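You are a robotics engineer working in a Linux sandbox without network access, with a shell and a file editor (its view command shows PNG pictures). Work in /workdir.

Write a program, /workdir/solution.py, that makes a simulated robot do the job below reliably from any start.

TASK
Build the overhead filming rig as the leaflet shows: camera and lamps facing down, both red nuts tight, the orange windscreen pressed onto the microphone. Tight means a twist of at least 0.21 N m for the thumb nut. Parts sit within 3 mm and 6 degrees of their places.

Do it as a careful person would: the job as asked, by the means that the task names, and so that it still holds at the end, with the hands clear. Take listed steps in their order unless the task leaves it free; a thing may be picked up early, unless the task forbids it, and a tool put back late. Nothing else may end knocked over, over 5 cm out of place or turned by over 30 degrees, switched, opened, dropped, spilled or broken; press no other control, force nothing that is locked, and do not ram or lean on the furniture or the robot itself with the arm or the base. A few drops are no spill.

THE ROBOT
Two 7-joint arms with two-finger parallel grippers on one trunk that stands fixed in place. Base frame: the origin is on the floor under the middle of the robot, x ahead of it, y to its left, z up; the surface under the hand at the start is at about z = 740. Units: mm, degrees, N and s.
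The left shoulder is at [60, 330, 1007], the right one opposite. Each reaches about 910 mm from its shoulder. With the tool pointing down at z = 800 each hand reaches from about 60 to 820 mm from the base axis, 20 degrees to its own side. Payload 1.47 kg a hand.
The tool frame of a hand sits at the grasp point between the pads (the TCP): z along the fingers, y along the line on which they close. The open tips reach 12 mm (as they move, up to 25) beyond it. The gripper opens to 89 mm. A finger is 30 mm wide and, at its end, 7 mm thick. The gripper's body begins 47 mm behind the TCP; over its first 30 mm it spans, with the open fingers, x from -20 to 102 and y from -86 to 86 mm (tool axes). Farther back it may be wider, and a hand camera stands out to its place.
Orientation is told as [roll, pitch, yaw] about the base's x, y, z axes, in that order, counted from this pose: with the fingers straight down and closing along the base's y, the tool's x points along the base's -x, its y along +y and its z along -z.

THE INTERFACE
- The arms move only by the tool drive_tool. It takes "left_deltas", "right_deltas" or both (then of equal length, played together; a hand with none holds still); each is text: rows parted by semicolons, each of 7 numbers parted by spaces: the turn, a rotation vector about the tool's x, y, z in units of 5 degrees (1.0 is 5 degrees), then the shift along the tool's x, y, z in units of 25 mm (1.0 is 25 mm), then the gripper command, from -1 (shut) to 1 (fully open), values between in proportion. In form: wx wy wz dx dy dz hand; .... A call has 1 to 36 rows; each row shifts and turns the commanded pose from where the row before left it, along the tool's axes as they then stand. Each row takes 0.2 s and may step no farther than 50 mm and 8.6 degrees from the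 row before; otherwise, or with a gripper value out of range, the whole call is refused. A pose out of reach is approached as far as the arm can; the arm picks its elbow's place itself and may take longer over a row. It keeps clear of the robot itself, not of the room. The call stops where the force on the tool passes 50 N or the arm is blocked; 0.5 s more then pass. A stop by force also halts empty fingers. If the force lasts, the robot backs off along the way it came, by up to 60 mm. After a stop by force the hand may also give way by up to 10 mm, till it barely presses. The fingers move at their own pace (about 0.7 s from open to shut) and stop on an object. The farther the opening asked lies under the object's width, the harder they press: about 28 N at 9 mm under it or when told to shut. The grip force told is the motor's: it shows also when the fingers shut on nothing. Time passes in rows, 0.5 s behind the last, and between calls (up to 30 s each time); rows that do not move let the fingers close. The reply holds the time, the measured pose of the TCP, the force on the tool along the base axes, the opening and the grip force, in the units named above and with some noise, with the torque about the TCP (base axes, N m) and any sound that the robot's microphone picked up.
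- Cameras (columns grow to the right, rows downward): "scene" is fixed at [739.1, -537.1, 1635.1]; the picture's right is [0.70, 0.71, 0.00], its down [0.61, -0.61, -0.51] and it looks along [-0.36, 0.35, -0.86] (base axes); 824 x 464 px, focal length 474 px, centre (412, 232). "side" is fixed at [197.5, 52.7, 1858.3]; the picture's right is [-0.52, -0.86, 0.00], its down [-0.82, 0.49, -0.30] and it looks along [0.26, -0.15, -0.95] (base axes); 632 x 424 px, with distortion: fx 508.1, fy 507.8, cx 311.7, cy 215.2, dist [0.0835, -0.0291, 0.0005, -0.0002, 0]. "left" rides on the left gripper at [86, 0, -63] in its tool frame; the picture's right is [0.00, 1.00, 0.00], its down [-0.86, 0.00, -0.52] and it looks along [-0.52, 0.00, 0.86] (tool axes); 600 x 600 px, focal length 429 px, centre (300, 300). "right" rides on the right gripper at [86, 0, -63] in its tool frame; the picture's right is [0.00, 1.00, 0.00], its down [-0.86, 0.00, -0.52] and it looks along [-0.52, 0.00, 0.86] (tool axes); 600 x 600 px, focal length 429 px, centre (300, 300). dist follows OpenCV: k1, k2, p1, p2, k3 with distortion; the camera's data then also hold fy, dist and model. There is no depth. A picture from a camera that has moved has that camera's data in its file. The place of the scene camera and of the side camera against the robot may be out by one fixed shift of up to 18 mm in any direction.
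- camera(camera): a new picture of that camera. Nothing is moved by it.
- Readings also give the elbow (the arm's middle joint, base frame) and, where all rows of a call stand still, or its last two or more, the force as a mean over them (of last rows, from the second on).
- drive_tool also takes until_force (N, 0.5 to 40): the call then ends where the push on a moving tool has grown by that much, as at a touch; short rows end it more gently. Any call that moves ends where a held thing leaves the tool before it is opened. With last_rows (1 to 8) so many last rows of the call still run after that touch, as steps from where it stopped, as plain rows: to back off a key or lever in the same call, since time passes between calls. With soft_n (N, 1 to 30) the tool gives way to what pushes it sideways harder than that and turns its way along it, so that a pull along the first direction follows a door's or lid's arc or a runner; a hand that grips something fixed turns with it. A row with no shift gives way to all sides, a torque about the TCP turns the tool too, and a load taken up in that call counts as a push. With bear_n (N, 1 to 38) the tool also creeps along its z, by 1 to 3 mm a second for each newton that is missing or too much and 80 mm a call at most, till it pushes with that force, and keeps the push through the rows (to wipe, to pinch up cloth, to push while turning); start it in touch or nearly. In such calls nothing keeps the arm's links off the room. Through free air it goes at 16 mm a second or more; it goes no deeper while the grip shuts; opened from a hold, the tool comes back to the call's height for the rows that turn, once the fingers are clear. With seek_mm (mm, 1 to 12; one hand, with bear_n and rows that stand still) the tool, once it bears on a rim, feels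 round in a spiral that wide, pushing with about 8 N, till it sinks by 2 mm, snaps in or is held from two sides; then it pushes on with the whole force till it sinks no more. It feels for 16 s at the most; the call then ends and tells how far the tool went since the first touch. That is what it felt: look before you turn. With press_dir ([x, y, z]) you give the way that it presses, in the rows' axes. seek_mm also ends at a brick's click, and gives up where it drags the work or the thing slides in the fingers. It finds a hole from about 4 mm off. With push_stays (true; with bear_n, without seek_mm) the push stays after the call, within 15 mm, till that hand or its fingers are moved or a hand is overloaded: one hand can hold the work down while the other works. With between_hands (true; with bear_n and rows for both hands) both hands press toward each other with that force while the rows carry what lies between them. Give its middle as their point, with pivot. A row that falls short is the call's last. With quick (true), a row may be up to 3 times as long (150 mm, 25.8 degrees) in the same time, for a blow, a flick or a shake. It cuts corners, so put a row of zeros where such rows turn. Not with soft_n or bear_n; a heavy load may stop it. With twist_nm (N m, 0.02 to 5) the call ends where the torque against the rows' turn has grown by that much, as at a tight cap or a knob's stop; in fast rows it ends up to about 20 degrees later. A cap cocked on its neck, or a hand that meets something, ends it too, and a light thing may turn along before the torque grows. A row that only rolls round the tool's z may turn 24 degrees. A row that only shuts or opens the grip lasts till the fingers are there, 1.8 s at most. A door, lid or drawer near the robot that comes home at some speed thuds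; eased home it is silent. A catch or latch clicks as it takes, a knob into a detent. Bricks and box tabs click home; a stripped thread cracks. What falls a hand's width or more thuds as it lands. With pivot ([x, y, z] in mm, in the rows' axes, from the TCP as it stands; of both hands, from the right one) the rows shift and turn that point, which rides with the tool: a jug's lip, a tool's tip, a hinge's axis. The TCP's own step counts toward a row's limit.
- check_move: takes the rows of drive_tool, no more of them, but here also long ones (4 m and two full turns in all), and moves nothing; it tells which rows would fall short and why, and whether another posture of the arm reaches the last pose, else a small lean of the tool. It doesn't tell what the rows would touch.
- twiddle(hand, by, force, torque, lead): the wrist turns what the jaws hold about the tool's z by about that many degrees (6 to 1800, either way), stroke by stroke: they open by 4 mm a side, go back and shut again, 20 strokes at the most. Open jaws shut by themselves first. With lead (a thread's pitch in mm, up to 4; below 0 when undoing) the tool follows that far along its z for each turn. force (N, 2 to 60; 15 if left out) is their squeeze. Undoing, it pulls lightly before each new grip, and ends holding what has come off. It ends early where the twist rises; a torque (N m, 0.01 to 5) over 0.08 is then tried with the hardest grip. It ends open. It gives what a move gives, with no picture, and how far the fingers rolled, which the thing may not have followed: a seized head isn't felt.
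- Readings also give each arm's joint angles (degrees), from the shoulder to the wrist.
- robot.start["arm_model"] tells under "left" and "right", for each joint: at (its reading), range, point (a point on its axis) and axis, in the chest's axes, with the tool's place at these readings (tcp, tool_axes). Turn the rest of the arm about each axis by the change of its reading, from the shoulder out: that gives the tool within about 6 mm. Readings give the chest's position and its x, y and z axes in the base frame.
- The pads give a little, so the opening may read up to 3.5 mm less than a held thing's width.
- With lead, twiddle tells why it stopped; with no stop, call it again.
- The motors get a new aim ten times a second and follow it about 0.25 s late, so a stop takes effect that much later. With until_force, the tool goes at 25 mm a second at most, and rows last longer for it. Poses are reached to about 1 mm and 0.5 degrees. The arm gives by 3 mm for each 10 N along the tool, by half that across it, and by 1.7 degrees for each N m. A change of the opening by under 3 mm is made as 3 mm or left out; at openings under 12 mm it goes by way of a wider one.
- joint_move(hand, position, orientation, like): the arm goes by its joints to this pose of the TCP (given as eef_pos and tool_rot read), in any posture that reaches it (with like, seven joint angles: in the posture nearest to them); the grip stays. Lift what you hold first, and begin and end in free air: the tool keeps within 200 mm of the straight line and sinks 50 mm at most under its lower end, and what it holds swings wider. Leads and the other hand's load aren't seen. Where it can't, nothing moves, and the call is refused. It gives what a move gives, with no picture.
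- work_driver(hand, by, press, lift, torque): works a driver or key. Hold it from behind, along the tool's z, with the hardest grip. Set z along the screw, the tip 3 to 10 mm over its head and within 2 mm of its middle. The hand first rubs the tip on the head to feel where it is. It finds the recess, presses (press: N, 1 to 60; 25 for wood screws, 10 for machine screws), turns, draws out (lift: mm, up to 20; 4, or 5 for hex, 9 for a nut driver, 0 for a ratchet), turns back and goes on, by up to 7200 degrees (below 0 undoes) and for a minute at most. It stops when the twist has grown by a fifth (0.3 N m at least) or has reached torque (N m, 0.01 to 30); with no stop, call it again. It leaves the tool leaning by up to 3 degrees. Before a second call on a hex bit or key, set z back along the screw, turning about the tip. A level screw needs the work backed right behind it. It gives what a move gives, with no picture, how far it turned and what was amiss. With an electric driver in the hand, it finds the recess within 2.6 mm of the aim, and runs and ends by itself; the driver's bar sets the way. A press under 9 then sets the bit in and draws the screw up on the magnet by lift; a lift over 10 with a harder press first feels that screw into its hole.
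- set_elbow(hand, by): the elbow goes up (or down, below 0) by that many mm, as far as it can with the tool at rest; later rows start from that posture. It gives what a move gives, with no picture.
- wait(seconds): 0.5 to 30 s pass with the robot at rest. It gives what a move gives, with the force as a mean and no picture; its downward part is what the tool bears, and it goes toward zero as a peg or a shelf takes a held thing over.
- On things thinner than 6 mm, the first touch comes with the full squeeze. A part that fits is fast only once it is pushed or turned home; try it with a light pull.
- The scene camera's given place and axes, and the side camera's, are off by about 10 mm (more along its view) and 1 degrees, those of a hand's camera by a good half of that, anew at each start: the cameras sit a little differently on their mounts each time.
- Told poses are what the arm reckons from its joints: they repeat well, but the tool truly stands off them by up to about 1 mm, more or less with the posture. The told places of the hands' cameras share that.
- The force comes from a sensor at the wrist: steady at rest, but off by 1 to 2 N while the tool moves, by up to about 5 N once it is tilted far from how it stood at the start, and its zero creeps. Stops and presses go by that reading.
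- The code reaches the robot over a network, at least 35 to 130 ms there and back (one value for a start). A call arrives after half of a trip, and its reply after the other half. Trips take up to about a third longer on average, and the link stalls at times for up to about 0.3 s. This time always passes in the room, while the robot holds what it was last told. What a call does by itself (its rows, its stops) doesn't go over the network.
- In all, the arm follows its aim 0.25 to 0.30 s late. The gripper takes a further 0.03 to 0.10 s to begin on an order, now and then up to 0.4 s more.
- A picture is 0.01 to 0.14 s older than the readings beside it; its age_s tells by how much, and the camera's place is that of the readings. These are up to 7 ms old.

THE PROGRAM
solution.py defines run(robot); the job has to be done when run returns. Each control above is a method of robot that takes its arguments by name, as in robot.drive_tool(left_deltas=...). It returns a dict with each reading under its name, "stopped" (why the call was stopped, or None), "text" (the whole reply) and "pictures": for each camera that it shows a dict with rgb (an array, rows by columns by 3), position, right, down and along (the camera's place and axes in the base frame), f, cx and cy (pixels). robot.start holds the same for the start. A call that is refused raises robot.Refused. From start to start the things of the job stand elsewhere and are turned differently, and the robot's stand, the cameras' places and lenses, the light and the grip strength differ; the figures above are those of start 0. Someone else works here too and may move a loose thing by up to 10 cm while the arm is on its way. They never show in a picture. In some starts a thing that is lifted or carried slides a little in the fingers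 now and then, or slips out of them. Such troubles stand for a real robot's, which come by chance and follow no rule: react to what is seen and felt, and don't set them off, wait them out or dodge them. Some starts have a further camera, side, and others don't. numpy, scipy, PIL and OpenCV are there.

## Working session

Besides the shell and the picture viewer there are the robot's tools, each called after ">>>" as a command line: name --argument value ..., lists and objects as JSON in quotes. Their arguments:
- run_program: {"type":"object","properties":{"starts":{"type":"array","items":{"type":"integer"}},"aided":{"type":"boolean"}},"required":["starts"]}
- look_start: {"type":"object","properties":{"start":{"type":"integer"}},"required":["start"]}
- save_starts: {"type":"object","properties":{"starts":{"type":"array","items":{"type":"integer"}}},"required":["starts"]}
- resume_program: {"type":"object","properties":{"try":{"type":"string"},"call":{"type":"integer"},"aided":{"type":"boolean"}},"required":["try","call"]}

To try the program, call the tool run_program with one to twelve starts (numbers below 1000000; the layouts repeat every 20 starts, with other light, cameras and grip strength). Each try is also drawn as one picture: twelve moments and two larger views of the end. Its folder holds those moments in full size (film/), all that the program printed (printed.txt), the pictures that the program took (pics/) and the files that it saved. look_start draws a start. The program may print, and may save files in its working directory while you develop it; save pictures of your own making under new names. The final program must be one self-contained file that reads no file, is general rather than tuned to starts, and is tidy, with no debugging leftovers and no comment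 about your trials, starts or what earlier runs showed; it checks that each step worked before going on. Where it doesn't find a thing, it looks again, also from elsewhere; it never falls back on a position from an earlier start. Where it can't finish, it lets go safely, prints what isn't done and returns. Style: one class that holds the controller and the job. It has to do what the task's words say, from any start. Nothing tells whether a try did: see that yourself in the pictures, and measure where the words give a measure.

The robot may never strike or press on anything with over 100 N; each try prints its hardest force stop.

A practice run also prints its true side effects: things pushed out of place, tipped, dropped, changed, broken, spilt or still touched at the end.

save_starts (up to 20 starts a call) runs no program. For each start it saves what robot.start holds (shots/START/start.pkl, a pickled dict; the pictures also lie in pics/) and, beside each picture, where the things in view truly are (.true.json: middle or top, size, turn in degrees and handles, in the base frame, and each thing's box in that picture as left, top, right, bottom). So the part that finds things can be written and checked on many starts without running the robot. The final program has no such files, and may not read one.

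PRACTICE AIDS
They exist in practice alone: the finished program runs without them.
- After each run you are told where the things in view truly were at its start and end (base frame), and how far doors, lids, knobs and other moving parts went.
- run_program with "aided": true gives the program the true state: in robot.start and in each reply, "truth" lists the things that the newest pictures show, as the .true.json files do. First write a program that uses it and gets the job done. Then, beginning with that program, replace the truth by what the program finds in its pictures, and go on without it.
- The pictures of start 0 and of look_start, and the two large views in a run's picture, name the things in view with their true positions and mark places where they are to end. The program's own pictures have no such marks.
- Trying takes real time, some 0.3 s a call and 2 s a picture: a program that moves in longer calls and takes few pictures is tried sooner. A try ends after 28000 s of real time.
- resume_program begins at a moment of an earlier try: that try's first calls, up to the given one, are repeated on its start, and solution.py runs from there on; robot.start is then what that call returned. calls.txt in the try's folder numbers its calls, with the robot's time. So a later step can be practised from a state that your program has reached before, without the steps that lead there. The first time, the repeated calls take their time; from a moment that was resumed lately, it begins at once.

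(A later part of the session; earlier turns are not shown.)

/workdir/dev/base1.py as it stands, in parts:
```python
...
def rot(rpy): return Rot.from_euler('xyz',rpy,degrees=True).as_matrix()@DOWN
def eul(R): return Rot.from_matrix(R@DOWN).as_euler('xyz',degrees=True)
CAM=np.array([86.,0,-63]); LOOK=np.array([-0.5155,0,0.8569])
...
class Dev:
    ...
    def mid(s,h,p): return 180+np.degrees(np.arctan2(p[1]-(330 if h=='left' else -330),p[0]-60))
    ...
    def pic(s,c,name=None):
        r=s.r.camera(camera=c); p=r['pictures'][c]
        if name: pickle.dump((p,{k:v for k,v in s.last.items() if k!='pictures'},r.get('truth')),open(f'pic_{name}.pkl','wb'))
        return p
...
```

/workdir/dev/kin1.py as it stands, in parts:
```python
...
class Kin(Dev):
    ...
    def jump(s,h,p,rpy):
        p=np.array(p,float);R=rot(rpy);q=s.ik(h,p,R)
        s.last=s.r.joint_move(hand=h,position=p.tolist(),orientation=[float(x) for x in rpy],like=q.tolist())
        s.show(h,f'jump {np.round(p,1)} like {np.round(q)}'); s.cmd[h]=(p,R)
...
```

View /workdir/v/a.png

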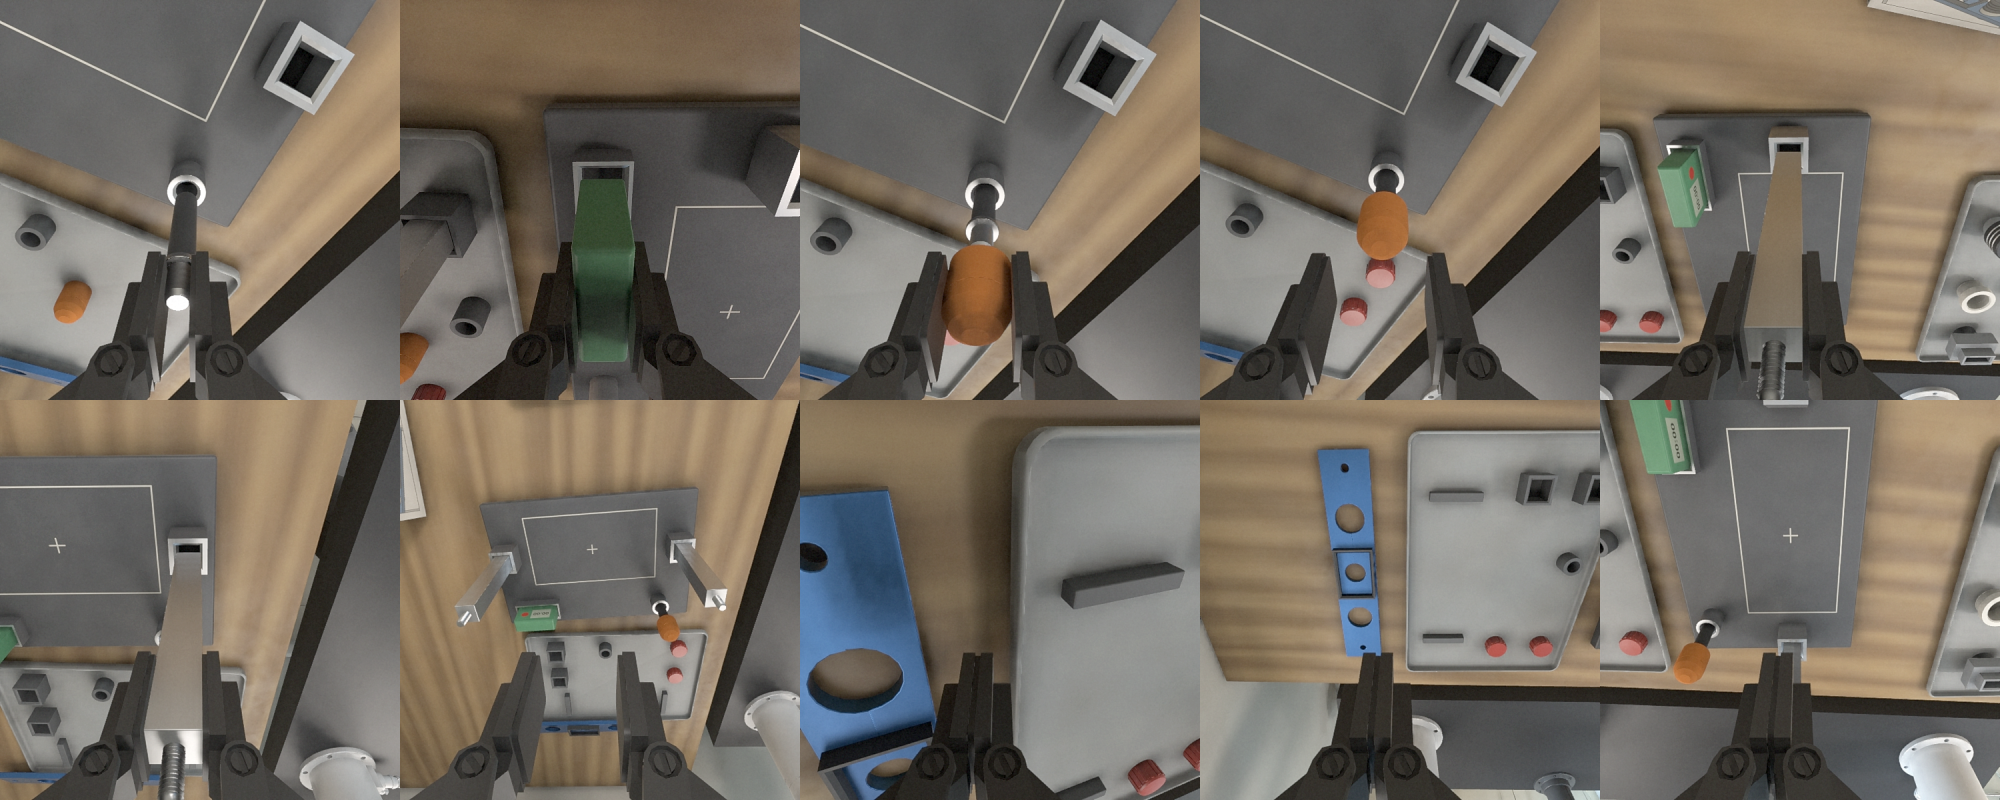

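```bash
mkdir -p /workdir/src; cd /workdir; df -h . | tail -1; cat > src/a_geometry.py <<'E'
"""Builds the overhead filming rig of the leaflet with both arms.

Every thing is a small set of boxes and cylinders. The same models are fitted
to the edges in the hand cameras' pictures, and keep the hands off the scene.
Poses are 4 x 4 matrices; units are mm, degrees and N.
"""
import itertools
from types import SimpleNamespace as Record

import cv2
import numpy as np
from scipy.spatial.transform import Rotation

HANDS = ("left", "right")
SIDE = {"left": 1, "right": -1}
TABLE = 740.0
UP = np.array([0.0, 0.0, 1.0])


# ---------------------------------------------------------------- geometry

def pose(position=(0, 0, 0), rpy=(0, 0, 0)):
    matrix = np.eye(4)
    matrix[:3, :3] = Rotation.from_euler("xyz", rpy, degrees=True).as_matrix()
    matrix[:3, 3] = position
    return matrix


FINGERS_DOWN = pose(rpy=(0, 180, 0))


def tool_pose(position, rpy):
    return pose(position, rpy) @ FINGERS_DOWN


def tool_angles(tool):
    return Rotation.from_matrix((tool @ FINGERS_DOWN)[:3, :3]).as_euler("xyz", degrees=True)


def inverse(matrix):
    return np.linalg.inv(matrix)


def apply(matrix, points):
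    return np.asarray(points, float) @ matrix[:3, :3].T + matrix[:3, 3]


def shifted(matrix, by):
    return pose(by) @ matrix


def nudged(matrix, step, frame):
    """The pose after a shift and a rotation vector along and about the axes of frame."""
    change = pose(step[:3])
    change[:3, :3] = Rotation.from_rotvec(step[3:], degrees=True).as_matrix()
    return frame @ change @ inverse(frame) @ matrix


def unit(vectors):
    return vectors / np.maximum(np.linalg.norm(vectors, axis=-1, keepdims=True), 1e-9)


def wrap(angle, period=360.0):
    return (angle + period / 2) % period - period / 2


def heading(matrix):
    return np.degrees(np.arctan2(matrix[1, 0], matrix[0, 0]))


def lean(matrix):
    return np.degrees(np.arccos(np.clip(matrix[2, 2], -1, 1)))


def box(a, b, low, high, x=0.0, y=0.0, hole=None, drawn=True):
    return Record(round=False, centre=np.array([x, y, (low + high) / 2]),
                  half=np.array([a, b, (high - low) / 2]), hole=hole, drawn=drawn)


def rod(r, low, high, x=0.0, y=0.0, hole=None, drawn=True):
    return Record(round=True, centre=np.array([x, y, (low + high) / 2]),
                  half=np.array([r, r, (high - low) / 2]), hole=hole and (hole, hole), drawn=drawn)


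def line(start, end):
    """An edge as rows of a point and its tangent."""
    start, end = np.array(start, float), np.array(end, float)
    length = np.linalg.norm(end - start)
    inset = min(1.5 / length, 0.3)
    along = np.linspace(inset, 1 - inset, int(np.clip(length / 2.5, 2, 28)))[:, None]
    return np.hstack([start + (end - start) * along, np.tile(unit(end - start), (len(along), 1))])


def rectangle(a, b, z, x=0.0, y=0.0):
    corners = [(x - a, y - b, z), (x + a, y - b, z), (x + a, y + b, z), (x - a, y + b, z)]
    return np.vstack([line(corners[i - 1], corners[i]) for i in range(4)])


def circle(r, z, x=0.0, y=0.0):
    t = np.linspace(0, 2 * np.pi, int(np.clip(r * 3, 16, 48)), endpoint=False)
    return np.c_[x + r * np.cos(t), y + r * np.sin(t), z + 0 * t, -np.sin(t), np.cos(t), 0 * t]


def sharp_edges(solid):
    (x, y, z), (a, b, h) = solid.centre, solid.half
    if solid.round:
        edges = [circle(a, z + h, x, y), circle(a, z - h, x, y)]
        return edges + ([circle(solid.hole[0], z + h, x, y)] if solid.hole else [])
    edges = [rectangle(a, b, z + h, x, y), rectangle(a, b, z - h, x, y)]
    edges += [line((x + i, y + j, z - h), (x + i, y + j, z + h)) for i in (-a, a) for j in (-b, b)]
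    return edges + ([rectangle(*solid.hole, z + h, x, y)] if solid.hole else [])


def outline(shape, eye):
    """All edges of a shape, with its cylinders' flanks as they show from eye."""
    edges = [shape.edges]
    for solid in shape.solids:
        offset = eye[:2] - solid.centre[:2]
        r, _, h = solid.half
        if solid.round and solid.drawn and h > 2 and np.hypot(*offset) > 1.5 * r:
            towards, aside = np.arctan2(offset[1], offset[0]), np.arccos(r / np.hypot(*offset))
            for t in (towards - aside, towards + aside):
                middle = solid.centre + [r * np.cos(t), r * np.sin(t), 0]
                edges.append(line(middle - h * UP, middle + h * UP))
    return np.vstack(edges)


def crossing(origin, rays, half, is_round):
    """Where rays enter and leave an endless upright prism."""
    if is_round:
        a = (rays[:, :2] ** 2).sum(1) + 1e-9
        b = rays[:, :2] @ origin[:2]
        root = np.sqrt(np.maximum(b * b - a * (origin[:2] @ origin[:2] - half[0] ** 2), 0))
        return (-b - root) / a, (-b + root) / a
    first, second = (-half[:2] - origin[:2]) / rays[:, :2], (half[:2] - origin[:2]) / rays[:, :2]
    return np.minimum(first, second).max(1), np.maximum(first, second).min(1)


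def hidden(solids, eye, points, swell):
    """Which points lie behind the solids, each grown by swell."""
    rays = points - eye + 1e-7
    behind = np.zeros(len(points), bool)
    for solid in solids:
        origin, half = eye - solid.centre, solid.half + swell
        enter, leave = crossing(origin, rays, half, solid.round)
        low, high = (-half[2] - origin[2]) / rays[:, 2], (half[2] - origin[2]) / rays[:, 2]
        enter = np.maximum(np.maximum(enter, np.minimum(low, high)), 0)
        leave = np.minimum(np.minimum(leave, np.maximum(low, high)), 1)
        hit = enter < leave
        if solid.hole:
            hole_in, hole_out = crossing(origin, rays, np.array(solid.hole) - swell, solid.round)
            hit &= (hole_in > enter) | (hole_out < leave)
        behind |= hit
    return behind


def distance(solids, points):
    """Signed distance from points to the nearest solid."""
    nearest = np.full(len(points), np.inf)
    for solid in solids:
        local = np.abs(points - solid.centre)
        across = np.hypot(local[:, :1], local[:, 1:2]) if solid.round else local[:, :2]
        out = np.c_[across - solid.half[:across.shape[1]], local[:, 2] - solid.half[2]]
        gap = np.linalg.norm(np.maximum(out, 0), axis=1) + np.minimum(out.max(1), 0)
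        if solid.hole:
            gap = np.maximum(gap, (np.array(solid.hole)[:across.shape[1]] - across).min(1))
        nearest = np.minimum(nearest, gap)
    return nearest


def skin(solids, spacing):
    """Points all over the solids' surfaces."""
    clouds = []
    for solid in solids:
        ticks = [np.linspace(-1, 1, int(np.ceil(2 * h / spacing)) + 1) for h in solid.half]
        grid = np.stack(np.meshgrid(*ticks), -1).reshape(-1, 3)
        grid = grid[np.abs(grid).max(1) > 0.999]
        if solid.round:
            grid[:, :2] = unit(grid[:, :2]) * np.abs(grid[:, :2]).max(1, keepdims=True)
        clouds.append(solid.centre + grid * solid.half)
    return np.vstack(clouds)


def shape(solids, period, edges=(), stripes=None):
    """A model; period is the turn about z that leaves it as it was, 0 if it is round."""
    drawn = [edge for solid in solids if solid.drawn for edge in sharp_edges(solid)]
    surface = skin(solids, 6.0)
    low, high = surface.min(0), surface.max(0)
    return Record(solids=solids, period=period, edges=np.vstack(drawn + list(edges)), stripes=stripes,
                  surface=surface, middle=(low + high) / 2, radius=np.linalg.norm(high - low) / 2)


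def tray(fittings):
    walls = [box(120, 165, 0, 4, drawn=False), box(120, 165, 0, 16, hole=(116, 161), drawn=False)]
    return shape(walls + fittings, 360, [rectangle(119, 164, 16)])


SHAPES = {
    "plate": shape(
        [box(150, 100, -16, 0, drawn=False),
         box(16.4, 16.4, 0, 32, 125, 25, (10.3, 10.3), False),
         box(16.4, 16.4, 0, 32, -125, 25, (10.3, 10.3), False),
         rod(12.9, 0, 24, 100, -70, 7.4, False), box(34.6, 14.6, 0, 16, -95, -70, (30.4, 10.4), False)],
        360,
        [rectangle(16.4, 16.4, 32, 125, 25), rectangle(16.4, 16.4, 32, -125, 25),
         circle(12.9, 24, 100, -70), rectangle(34.6, 14.6, 16, -95, -70)],
        rectangle(93.76, 52.25, 0.3, 0, 25)),
    "frame tray": tray([box(15, 15, 4, 29, 85, 110, (11, 11)), box(15, 15, 4, 29, 20, 110, (11, 11)),
                        rod(12, 4, 24, 85, 20, 8), box(30, 4, 4, 14, -65, 100), box(30, 4, 4, 14, -65, -100)]),
    "camera tray": tray([box(22, 11, 4, 12, 60, -105, (19, 8))]),
    "microphone": shape([rod(7, 0, 60.5), rod(9, 60.5, 63), rod(5.8, 63, 79)], 0),
    "recorder": shape([box(29.8, 9.85, 0, 51.4)], 180),
    "windscreen": shape([rod(13.7, 0, 25.4), rod(10, 25.4, 31.4, drawn=False), rod(5, 31.4, 34.4, drawn=False)],
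                        0, [circle(10, 31.4), circle(5, 34.4)]),
    "post": shape([box(9.95, 9.95, 0, 160), rod(3.7, 160, 178)], 90),
    "bridge": shape([box(142.9, 26.8, 0, 8), box(34.5, 24.5, 8, 17, hole=(31.5, 21.5))], 180,
                    [circle(r, 8, x) for x, r in ((-125, 4.5), (-70, 17.3), (0, 13.3), (70, 17.3), (125, 4.5))]),
    "nut": shape([rod(14, 0, 16.2)], 0),
    "diffuser": shape([rod(16.2, 0, 16, hole=13.9), rod(21, 16, 24.6, hole=13.9)], 0),
    "lamp": shape([rod(12.3, 0, 16), rod(19.9, 16, 39.3)], 0),
    "camera": shape([rod(12.5, 0, 14), box(29.8, 19.8, 14, 30), box(21.4, 10.4, 30, 42, hole=(18.5, 7.5))], 180),
    "battery": shape([box(16.9, 5.9, 0, 29.7)], 180),
}


def finger_reach(width):
    """How far the fingertips stand beyond the TCP at this opening."""
    return np.sqrt(55.0 ** 2 - (width / 2 - 9) ** 2) - 30.0


def finger_solids(width):
    tip, y = finger_reach(width), width / 2
    return [solid for s in (-1, 1) for solid in (
        box(15, 3.3, tip - 40, tip, y=s * (y + 3.3)),
        box(9, 3.5, tip - 40, tip - 9, y=s * (y + 10)),
        box(13, 10, tip - 56, tip - 38, y=s * (y + 10)))]


def body_solids(width):
    knuckle = 52 + 0.39 * width
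    return [box(8, knuckle, -85, finger_reach(width) - 58), box(22, 50, -90, -46), box(36, 50, -150, -90),
            rod(50, -290, -150), box(18, 14, -97, -60, x=93), box(25, 6, -128, -85, x=58),
            box(14, 17, -118, -79, x=-43)]
E
cat > dev/survey0.py <<'E'
def view_pose(target,eye,yaw):
    along=np.array(target,float)-eye; along/=np.linalg.norm(along)
    y=rot([0,0,yaw])[:,1]; y=y-along*(y@along); y/=np.linalg.norm(y)
    C=np.array([y,np.cross(along,y),along]).T; M=np.array([[0,1,0],[-.8569,0,-.5155],[-.5155,0,.8569]]).T
    R=C@M.T; return eye-R@CAM,R
def reach(h,p,R):
    q=p-247*R[:,2]-[60,330 if h=='left' else -330,1007]; a=q@R[:,2]; return np.hypot(np.linalg.norm(q-a*R[:,2])-76,a)
def run(robot):
    d=Kin(robot); d.model=robot.start['arm_model']
    T=[t for t in robot.start['truth'] if t['name']=='filming plate'][0]; c=np.array([*T['centre'][:2],756.]); a=np.radians(T['yaw']); ext=abs(150*np.sin(a))+abs(100*np.cos(a))
    def view(h,target,eye,turn,name):
        eye=np.array(eye,float); S=np.array([60,330 if h=='left' else -330,eye[2]])
        while True:
            p,R=view_pose(target,eye,d.mid(h,eye)+turn)
            if reach(h,p,R)<610: break
            eye+=(S-eye)/np.linalg.norm(S-eye)*10
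        d.jump(h,p,eul(R)); d.last=robot.wait(seconds=.5); d.pic(h,name)
    d.jump('right',[330,-400,1120],[0,0,180])
    for h,s in(('left',1),('right',-1)):
        S=np.array([60,330*s,756.]); u=(c-S)/np.linalg.norm(c-S); v=np.array([-u[1],u[0],0])
        if h=='left': view(h,[540,20,740],[520,40,1230],0,'l0')
        view(h,c,c+[0,0,330]-u*30,-80,h[0]+'1'); view(h,c,c+[0,0,330]-u*30,80,h[0]+'2'); view(h,c,c+[0,0,330]+u*130,0,h[0]+'3')
        y=c[1]+s*(ext+160)
        view(h,[430,y,740],[400,y,1200],0,h[0]+'4'); view(h,[600,y,740],[620,y-s*60,1200],0,h[0]+'5'); view(h,[530,y+s*60,740],[520,np.clip(y+s*130,-480,480),1200],0,h[0]+'6')
        d.jump(h,[330,400*s,1120],[0,0,180])
E
cat dev/base1.py dev/kin1.py dev/survey0.py > solution.py
```

```text
/dev/vda        252G  2.0G   80G   3% /
```

>>> run_program --starts '[1,3,6,8,11,17,18,25]' --aided true

```text
start 1: the program ran to its end; ended at 60 s after 42 calls; force stops 0; side effects: none; picture: runs/010_start1/film.png
truly, at the start (base frame, mm): filming plate middle [535.0, 110.0, 764.0], turned -6.0 degrees; camera bridge middle [489.0, 567.0, 761.0], turned -40.0 degrees; square post middle [648.0, 418.0, 833.0], turned -89.0 degrees; lamp diffuser middle [544.0, -87.0, 756.0], turned -88.0 degrees; puck lamp middle [649.0, -84.0, 764.0], turned -88.0 degrees; square post middle [649.0, 353.0, 833.0], turned -89.0 degrees; lamp diffuser middle [546.0, -162.0, 756.0], turned -88.0 degrees; puck lamp middle [651.0, -159.0, 764.0], turned -88.0 degrees; video camera middle [445.0, -110.0, 765.0], turned -88.0 degrees; camera battery middle [448.0, -225.0, 759.0], turned -88.0 degrees; sound recorder middle [601.0, -235.0, 770.0], turned 2.0 degrees; microphone middle [559.0, 351.0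, 784.0], turned -89.0 degrees; thumb nut middle [423.0, 418.0, 752.0], turned -89.0 degrees; thumb nut middle [424.0, 350.0, 752.0], turned -89.0 degrees; microphone windscreen middle [508.0, 415.0, 761.0], turned -89.0 degrees; frame tray middle [537.0, 436.0, 754.0], turned -89.0 degrees
truly, at the end (base frame, mm): filming plate middle [535.0, 110.0, 764.0], turned -6.0 degrees; camera bridge middle [489.0, 567.0, 761.0], turned -40.0 degrees; square post middle [648.0, 418.0, 833.0], turned -89.0 degrees; lamp diffuser middle [544.0, -87.0, 756.0], turned -88.0 degrees; puck lamp middle [649.0, -84.0, 764.0], turned -88.0 degrees; square post middle [649.0, 353.0, 833.0], turned -89.0 degrees; lamp diffuser middle [546.0, -162.0, 756.0], turned -88.0 degrees; puck lamp middle [651.0, -159.0, 764.0], turned -88.0 degrees; video camera middle [445.0, -110.0, 765.0], turned -88.0 degrees; camera battery middle [448.0, -225.0, 759.0], turned -88.0 degrees; sound recorder middle [601.0, -235.0, 770.0], turned 2.0 degrees; microphone middle [559.0, 351.0, 784.0], turned -89.0 degrees; thumb nut middle [423.0, 418.0, 752.0], turned -89.0 degrees; thumb nut middle [424.0, 350.0, 752.0], turned -89.0 degrees; microphone windscreen middle [508.0, 415.0, 761.0], turned -89.0 degrees; frame tray middle [537.0, 436.0, 754.0], turned -89.0 degrees

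start 3: the program ran to its end; ended at 59 s after 42 calls; force stops 0; side effects: none; picture: runs/010_start3/film.png
truly, at the start (base frame, mm): filming plate middle [633.0, 75.0, 764.0], turned -178.0 degrees; camera bridge middle [496.0, 448.0, 764.0], turned -10.0 degrees; square post middle [542.0, 342.0, 833.0], turned -91.0 degrees; lamp diffuser middle [451.0, -206.0, 756.0], turned -90.0 degrees; puck lamp middle [556.0, -206.0, 764.0], turned -90.0 degrees; square post middle [541.0, 277.0, 833.0], turned -91.0 degrees; lamp diffuser middle [451.0, -281.0, 756.0], turned -90.0 degrees; puck lamp middle [556.0, -281.0, 764.0], turned -90.0 degrees; video camera middle [351.0, -227.0, 765.0], turned -90.0 degrees; camera battery middle [351.0, -342.0, 759.0], turned -90.0 degrees; sound recorder middle [504.0, -356.0, 770.0], turned 0.0 degrees; microphone middle [451.0, 278.0, 784.0], turned -91.0 degrees; thumb nut middle [317.0, 350.0, 752.0], turned -91.0 degrees; thumb nut middle [316.0, 282.0, 752.0], turned -91.0 degrees; microphone windscreen middle [402.0, 344.0, 761.0], turned -91.0 degrees; camera tray middle [456.0, -281.0, 748.0], turned -90.0 degrees
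truly, at the end (base frame, mm): filming plate middle [633.0, 75.0, 764.0], turned -178.0 degrees; camera bridge middle [496.0, 448.0, 764.0], turned -10.0 degrees; square post middle [542.0, 342.0, 833.0], turned -91.0 degrees; lamp diffuser middle [451.0, -206.0, 756.0], turned -90.0 degrees; puck lamp middle [556.0, -206.0, 764.0], turned -90.0 degrees; square post middle [541.0, 277.0, 833.0], turned -91.0 degrees; lamp diffuser middle [451.0, -281.0, 756.0], turned -90.0 degrees; puck lamp middle [556.0, -281.0, 764.0], turned -90.0 degrees; video camera middle [351.0, -227.0, 765.0], turned -90.0 degrees; camera battery middle [351.0, -342.0, 759.0], turned -90.0 degrees; sound recorder middle [504.0, -356.0, 770.0], turned 0.0 degrees; microphone middle [451.0, 278.0, 784.0], turned -91.0 degrees; thumb nut middle [317.0, 350.0, 752.0], turned -91.0 degrees; thumb nut middle [316.0, 282.0, 752.0], turned -91.0 degrees; microphone windscreen middle [402.0, 344.0, 761.0], turned -91.0 degrees; frame tray middle [433.0, 363.0, 754.0], turned -91.0 degrees

start 6: the program ran to its end; ended at 62 s after 42 calls; force stops 0; side effects: none; picture: runs/010_start6/film.png
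truly, at the start (base frame, mm): filming plate middle [543.0, -91.0, 764.0], turned 1.0 degrees; camera bridge middle [628.0, 309.0, 763.0], turned -30.0 degrees; square post middle [667.0, 167.0, 833.0], turned -94.0 degrees; lamp diffuser middle [542.0, -275.0, 756.0], turned -89.0 degrees; puck lamp middle [646.0, -273.0, 764.0], turned -89.0 degrees; square post middle [663.0, 103.0, 833.0], turned -94.0 degrees; lamp diffuser middle [543.0, -350.0, 756.0], turned -89.0 degrees; puck lamp middle [648.0, -348.0, 764.0], turned -89.0 degrees; video camera middle [442.0, -296.0, 765.0], turned -89.0 degrees; camera battery middle [444.0, -411.0, 759.0], turned -89.0 degrees; sound recorder middle [597.0, -424.0, 770.0], turned 1.0 degrees; microphone middle [573.0, 108.0, 784.0], turned -94.0 degrees; thumb nut middle [442.0, 186.0, 752.0], turned -94.0 degrees; thumb nut middle [438.0, 118.0, 752.0], turned -94.0 degrees; microphone windscreen middle [527.0, 176.0, 761.0], turned -94.0 degrees; camera tray middle [548.0, -350.0, 748.0], turned -89.0 degrees
truly, at the end (base frame, mm): filming plate middle [543.0, -91.0, 764.0], turned 1.0 degrees; camera bridge middle [628.0, 309.0, 763.0], turned -30.0 degrees; square post middle [667.0, 167.0, 833.0], turned -94.0 degrees; lamp diffuser middle [542.0, -275.0, 756.0], turned -89.0 degrees; puck lamp middle [646.0, -273.0, 764.0], turned -89.0 degrees; square post middle [663.0, 103.0, 833.0], turned -94.0 degrees; lamp diffuser middle [543.0, -350.0, 756.0], turned -89.0 degrees; puck lamp middle [648.0, -348.0, 764.0], turned -89.0 degrees; video camera middle [442.0, -296.0, 765.0], turned -89.0 degrees; camera battery middle [444.0, -411.0, 759.0], turned -89.0 degrees; sound recorder middle [597.0, -424.0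, 770.0], turned 1.0 degrees; microphone middle [573.0, 108.0, 784.0], turned -94.0 degrees; thumb nut middle [442.0, 186.0, 752.0], turned -94.0 degrees; thumb nut middle [438.0, 118.0, 752.0], turned -94.0 degrees; microphone windscreen middle [527.0, 176.0, 761.0], turned -94.0 degrees; camera tray middle [548.0, -350.0, 748.0], turned -89.0 degrees

start 8: the program ran to its end; ended at 62 s after 42 calls; force stops 0; side effects: none; picture: runs/010_start8/film.png
truly, at the start (base frame, mm): filming plate middle [629.0, -72.0, 764.0], turned -93.0 degrees; camera bridge middle [552.0, 353.0, 761.0], turned 1.0 degrees; square post middle [709.0, 211.0, 833.0], turned -89.0 degrees; lamp diffuser middle [599.0, -314.0, 756.0], turned -88.0 degrees; puck lamp middle [704.0, -312.0, 764.0], turned -88.0 degrees; square post middle [710.0, 146.0, 833.0], turned -89.0 degrees; lamp diffuser middle [601.0, -389.0, 756.0], turned -88.0 degrees; puck lamp middle [706.0, -387.0, 764.0], turned -88.0 degrees; video camera middle [499.0, -337.0, 765.0], turned -88.0 degrees; camera battery middle [502.0, -452.0, 759.0], turned -88.0 degrees; sound recorder middle [656.0, -463.0, 770.0], turned 2.0 degrees; microphone middle [620.0, 144.0, 784.0], turned -89.0 degrees; thumb nut middle [484.0, 211.0, 752.0], turned -89.0 degrees; thumb nut middle [485.0, 143.0, 752.0], turned -89.0 degrees; microphone windscreen middle [569.0, 208.0, 761.0], turned -89.0 degrees; frame tray middle [598.0, 229.0, 754.0], turned -89.0 degrees
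truly, at the end (base frame, mm): filming plate middle [629.0, -72.0, 764.0], turned -93.0 degrees; camera bridge middle [552.0, 353.0, 761.0], turned 1.0 degrees; square post middle [709.0, 211.0, 833.0], turned -89.0 degrees; lamp diffuser middle [599.0, -314.0, 756.0], turned -88.0 degrees; puck lamp middle [704.0, -312.0, 764.0], turned -88.0 degrees; square post middle [710.0, 146.0, 833.0], turned -89.0 degrees; lamp diffuser middle [601.0, -389.0, 756.0], turned -88.0 degrees; puck lamp middle [706.0, -387.0, 764.0], turned -88.0 degrees; video camera middle [499.0, -337.0, 765.0], turned -88.0 degrees; camera battery middle [502.0, -452.0, 759.0], turned -88.0 degrees; sound recorder middle [656.0, -463.0, 770.0], turned 2.0 degrees; microphone middle [620.0, 144.0, 784.0], turned -89.0 degrees; thumb nut middle [484.0, 211.0, 752.0], turned -89.0 degrees; thumb nut middle [485.0, 143.0, 752.0], turned -89.0 degrees; microphone windscreen middle [569.0, 208.0, 761.0], turned -89.0 degrees

start 11: the program ran to its end; ended at 64 s after 42 calls; force stops 0; side effects: none; picture: runs/010_start11/film.png
truly, at the start (base frame, mm): filming plate middle [526.0, 63.0, 764.0], turned -89.0 degrees; camera bridge middle [678.0, 382.0, 757.0], turned -94.0 degrees; square post middle [606.0, 396.0, 833.0], turned -94.0 degrees; lamp diffuser middle [501.0, -195.0, 756.0], turned -89.0 degrees; puck lamp middle [606.0, -194.0, 764.0], turned -89.0 degrees; square post middle [602.0, 331.0, 833.0], turned -94.0 degrees; lamp diffuser middle [502.0, -270.0, 756.0], turned -89.0 degrees; puck lamp middle [607.0, -269.0, 764.0], turned -89.0 degrees; video camera middle [402.0, -217.0, 765.0], turned -89.0 degrees; camera battery middle [403.0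, -332.0, 759.0], turned -89.0 degrees; sound recorder middle [556.0, -344.0, 770.0], turned 1.0 degrees; microphone middle [512.0, 337.0, 784.0], turned -94.0 degrees; thumb nut middle [382.0, 415.0, 752.0], turned -94.0 degrees; thumb nut middle [378.0, 347.0, 752.0], turned -94.0 degrees; microphone windscreen middle [467.0, 405.0, 761.0], turned -94.0 degrees; camera tray middle [507.0, -270.0, 748.0], turned -89.0 degrees
truly, at the end (base frame, mm): filming plate middle [526.0, 63.0, 764.0], turned -89.0 degrees; camera bridge middle [678.0, 382.0, 757.0], turned -94.0 degrees; square post middle [606.0, 396.0, 833.0], turned -94.0 degrees; lamp diffuser middle [501.0, -195.0, 756.0], turned -89.0 degrees; puck lamp middle [606.0, -194.0, 764.0], turned -89.0 degrees; square post middle [602.0, 331.0, 833.0], turned -94.0 degrees; lamp diffuser middle [502.0, -270.0, 756.0], turned -89.0 degrees; puck lamp middle [607.0, -269.0, 764.0], turned -89.0 degrees; video camera middle [402.0, -217.0, 765.0], turned -89.0 degrees; camera battery middle [403.0, -332.0, 759.0], turned -89.0 degrees; sound recorder middle [556.0, -344.0, 770.0], turned 1.0 degrees; microphone middle [512.0, 337.0, 784.0], turned -94.0 degrees; thumb nut middle [382.0, 415.0, 752.0], turned -94.0 degrees; thumb nut middle [378.0, 347.0, 752.0], turned -94.0 degrees; microphone windscreen middle [467.0, 405.0, 761.0], turned -94.0 degrees; frame tray middle [498.0, 423.0, 754.0], turned -94.0 degrees

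start 17: the program ran to its end; ended at 59 s after 42 calls; force stops 0; side effects: none; picture: runs/010_start17/film.png
truly, at the start (base frame, mm): filming plate middle [591.0, -108.0, 764.0], turned 166.0 degrees; camera bridge middle [566.0, 339.0, 764.0], turned 1.0 degrees; square post middle [709.0, 242.0, 833.0], turned -89.0 degrees; lamp diffuser middle [600.0, -325.0, 756.0], turned -89.0 degrees; puck lamp middle [705.0, -324.0, 764.0], turned -89.0 degrees; square post middle [710.0, 177.0, 833.0], turned -89.0 degrees; lamp diffuser middle [601.0, -400.0, 756.0], turned -89.0 degrees; puck lamp middle [706.0, -399.0, 764.0], turned -89.0 degrees; video camera middle [500.0, -346.0, 765.0], turned -89.0 degrees; camera battery middle [502.0, -461.0, 759.0], turned -89.0 degrees; sound recorder middle [655.0, -474.0, 770.0], turned 1.0 degrees; microphone middle [621.0, 176.0, 784.0], turned -89.0 degrees; thumb nut middle [484.0, 243.0, 752.0], turned -89.0 degrees; thumb nut middle [485.0, 175.0, 752.0], turned -89.0 degrees; microphone windscreen middle [569.0, 240.0, 761.0], turned -89.0 degrees; camera tray middle [606.0, -400.0, 748.0], turned -89.0 degrees
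truly, at the end (base frame, mm): filming plate middle [591.0, -108.0, 764.0], turned 166.0 degrees; camera bridge middle [566.0, 339.0, 764.0], turned 1.0 degrees; square post middle [709.0, 242.0, 833.0], turned -89.0 degrees; lamp diffuser middle [600.0, -325.0, 756.0], turned -89.0 degrees; puck lamp middle [705.0, -324.0, 764.0], turned -89.0 degrees; square post middle [710.0, 177.0, 833.0], turned -89.0 degrees; lamp diffuser middle [601.0, -400.0, 756.0], turned -89.0 degrees; puck lamp middle [706.0, -399.0, 764.0], turned -89.0 degrees; video camera middle [500.0, -346.0, 765.0], turned -89.0 degrees; camera battery middle [502.0, -461.0, 759.0], turned -89.0 degrees; sound recorder middle [655.0, -474.0, 770.0], turned 1.0 degrees; microphone middle [621.0, 176.0, 784.0], turned -89.0 degrees; thumb nut middle [484.0, 243.0, 752.0], turned -89.0 degrees; thumb nut middle [485.0, 175.0, 752.0], turned -89.0 degrees; microphone windscreen middle [569.0, 240.0, 761.0], turned -89.0 degrees

start 18: the program ran to its end; ended at 62 s after 42 calls; force stops 0; side effects: none; picture: runs/010_start18/film.png
truly, at the start (base frame, mm): filming plate middle [652.0, 74.0, 764.0], turned 7.0 degrees; camera bridge middle [575.0, 453.0, 763.0], turned 178.0 degrees; square post middle [727.0, 320.0, 833.0], turned -90.0 degrees; lamp diffuser middle [594.0, -254.0, 756.0], turned -88.0 degrees; puck lamp middle [698.0, -250.0, 764.0], turned -88.0 degrees; square post middle [727.0, 255.0, 833.0], turned -90.0 degrees; lamp diffuser middle [596.0, -329.0, 756.0], turned -88.0 degrees; puck lamp middle [701.0, -325.0, 764.0], turned -88.0 degrees; video camera middle [494.0, -277.0, 765.0], turned -88.0 degrees; camera battery middle [498.0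, -392.0, 759.0], turned -88.0 degrees; sound recorder middle [651.0, -402.0, 770.0], turned 2.0 degrees; microphone middle [637.0, 256.0, 784.0], turned -90.0 degrees; thumb nut middle [502.0, 327.0, 752.0], turned -90.0 degrees; thumb nut middle [502.0, 259.0, 752.0], turned -90.0 degrees; microphone windscreen middle [587.0, 321.0, 761.0], turned -90.0 degrees; frame tray middle [617.0, 341.0, 754.0], turned -90.0 degrees
truly, at the end (base frame, mm): filming plate middle [652.0, 74.0, 764.0], turned 7.0 degrees; camera bridge middle [575.0, 453.0, 763.0], turned 178.0 degrees; square post middle [727.0, 320.0, 833.0], turned -90.0 degrees; lamp diffuser middle [594.0, -254.0, 756.0], turned -88.0 degrees; puck lamp middle [698.0, -250.0, 764.0], turned -88.0 degrees; square post middle [727.0, 255.0, 833.0], turned -90.0 degrees; lamp diffuser middle [596.0, -329.0, 756.0], turned -88.0 degrees; puck lamp middle [701.0, -325.0, 764.0], turned -88.0 degrees; video camera middle [494.0, -277.0, 765.0], turned -88.0 degrees; camera battery middle [498.0, -392.0, 759.0], turned -88.0 degrees; sound recorder middle [651.0, -402.0, 770.0], turned 2.0 degrees; microphone middle [637.0, 256.0, 784.0], turned -90.0 degrees; thumb nut middle [502.0, 327.0, 752.0], turned -90.0 degrees; thumb nut middle [502.0, 259.0, 752.0], turned -90.0 degrees; microphone windscreen middle [587.0, 321.0, 761.0], turned -90.0 degrees

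start 25: the program ran to its end; ended at 63 s after 42 calls; force stops 0; side effects: none; picture: runs/010_start25/film.png
truly, at the start (base frame, mm): filming plate middle [501.0, 27.0, 764.0], turned -97.0 degrees; camera bridge middle [556.0, 458.0, 761.0], turned 158.0 degrees; square post middle [605.0, 307.0, 833.0], turned -92.0 degrees; lamp diffuser middle [495.0, -235.0, 756.0], turned -87.0 degrees; puck lamp middle [600.0, -230.0, 764.0], turned -87.0 degrees; square post middle [604.0, 242.0, 833.0], turned -92.0 degrees; lamp diffuser middle [499.0, -310.0, 756.0], turned -87.0 degrees; puck lamp middle [604.0, -305.0, 764.0], turned -87.0 degrees; video camera middle [396.0, -259.0, 765.0], turned -87.0 degrees; camera battery middle [402.0, -374.0, 759.0], turned -87.0 degrees; sound recorder middle [555.0, -382.0, 770.0], turned 3.0 degrees; microphone middle [514.0, 245.0, 784.0], turned -92.0 degrees; thumb nut middle [381.0, 318.0, 752.0], turned -92.0 degrees; thumb nut middle [379.0, 250.0, 752.0], turned -92.0 degrees; microphone windscreen middle [465.0, 311.0, 761.0], turned -92.0 degrees; frame tray middle [496.0, 330.0, 754.0], turned -92.0 degrees
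truly, at the end (base frame, mm): filming plate middle [501.0, 27.0, 764.0], turned -97.0 degrees; camera bridge middle [556.0, 458.0, 761.0], turned 158.0 degrees; square post middle [605.0, 307.0, 833.0], turned -92.0 degrees; lamp diffuser middle [495.0, -235.0, 756.0], turned -87.0 degrees; puck lamp middle [600.0, -230.0, 764.0], turned -87.0 degrees; square post middle [604.0, 242.0, 833.0], turned -92.0 degrees; lamp diffuser middle [499.0, -310.0, 756.0], turned -87.0 degrees; puck lamp middle [604.0, -305.0, 764.0], turned -87.0 degrees; video camera middle [396.0, -259.0, 765.0], turned -87.0 degrees; camera battery middle [402.0, -374.0, 759.0], turned -87.0 degrees; sound recorder middle [555.0, -382.0, 770.0], turned 3.0 degrees; microphone middle [514.0, 245.0, 784.0], turned -92.0 degrees; thumb nut middle [381.0, 318.0, 752.0], turned -92.0 degrees; thumb nut middle [379.0, 250.0, 752.0], turned -92.0 degrees; microphone windscreen middle [465.0, 311.0, 761.0], turned -92.0 degrees; frame tray middle [496.0, 330.0, 754.0], turned -92.0 degrees
```

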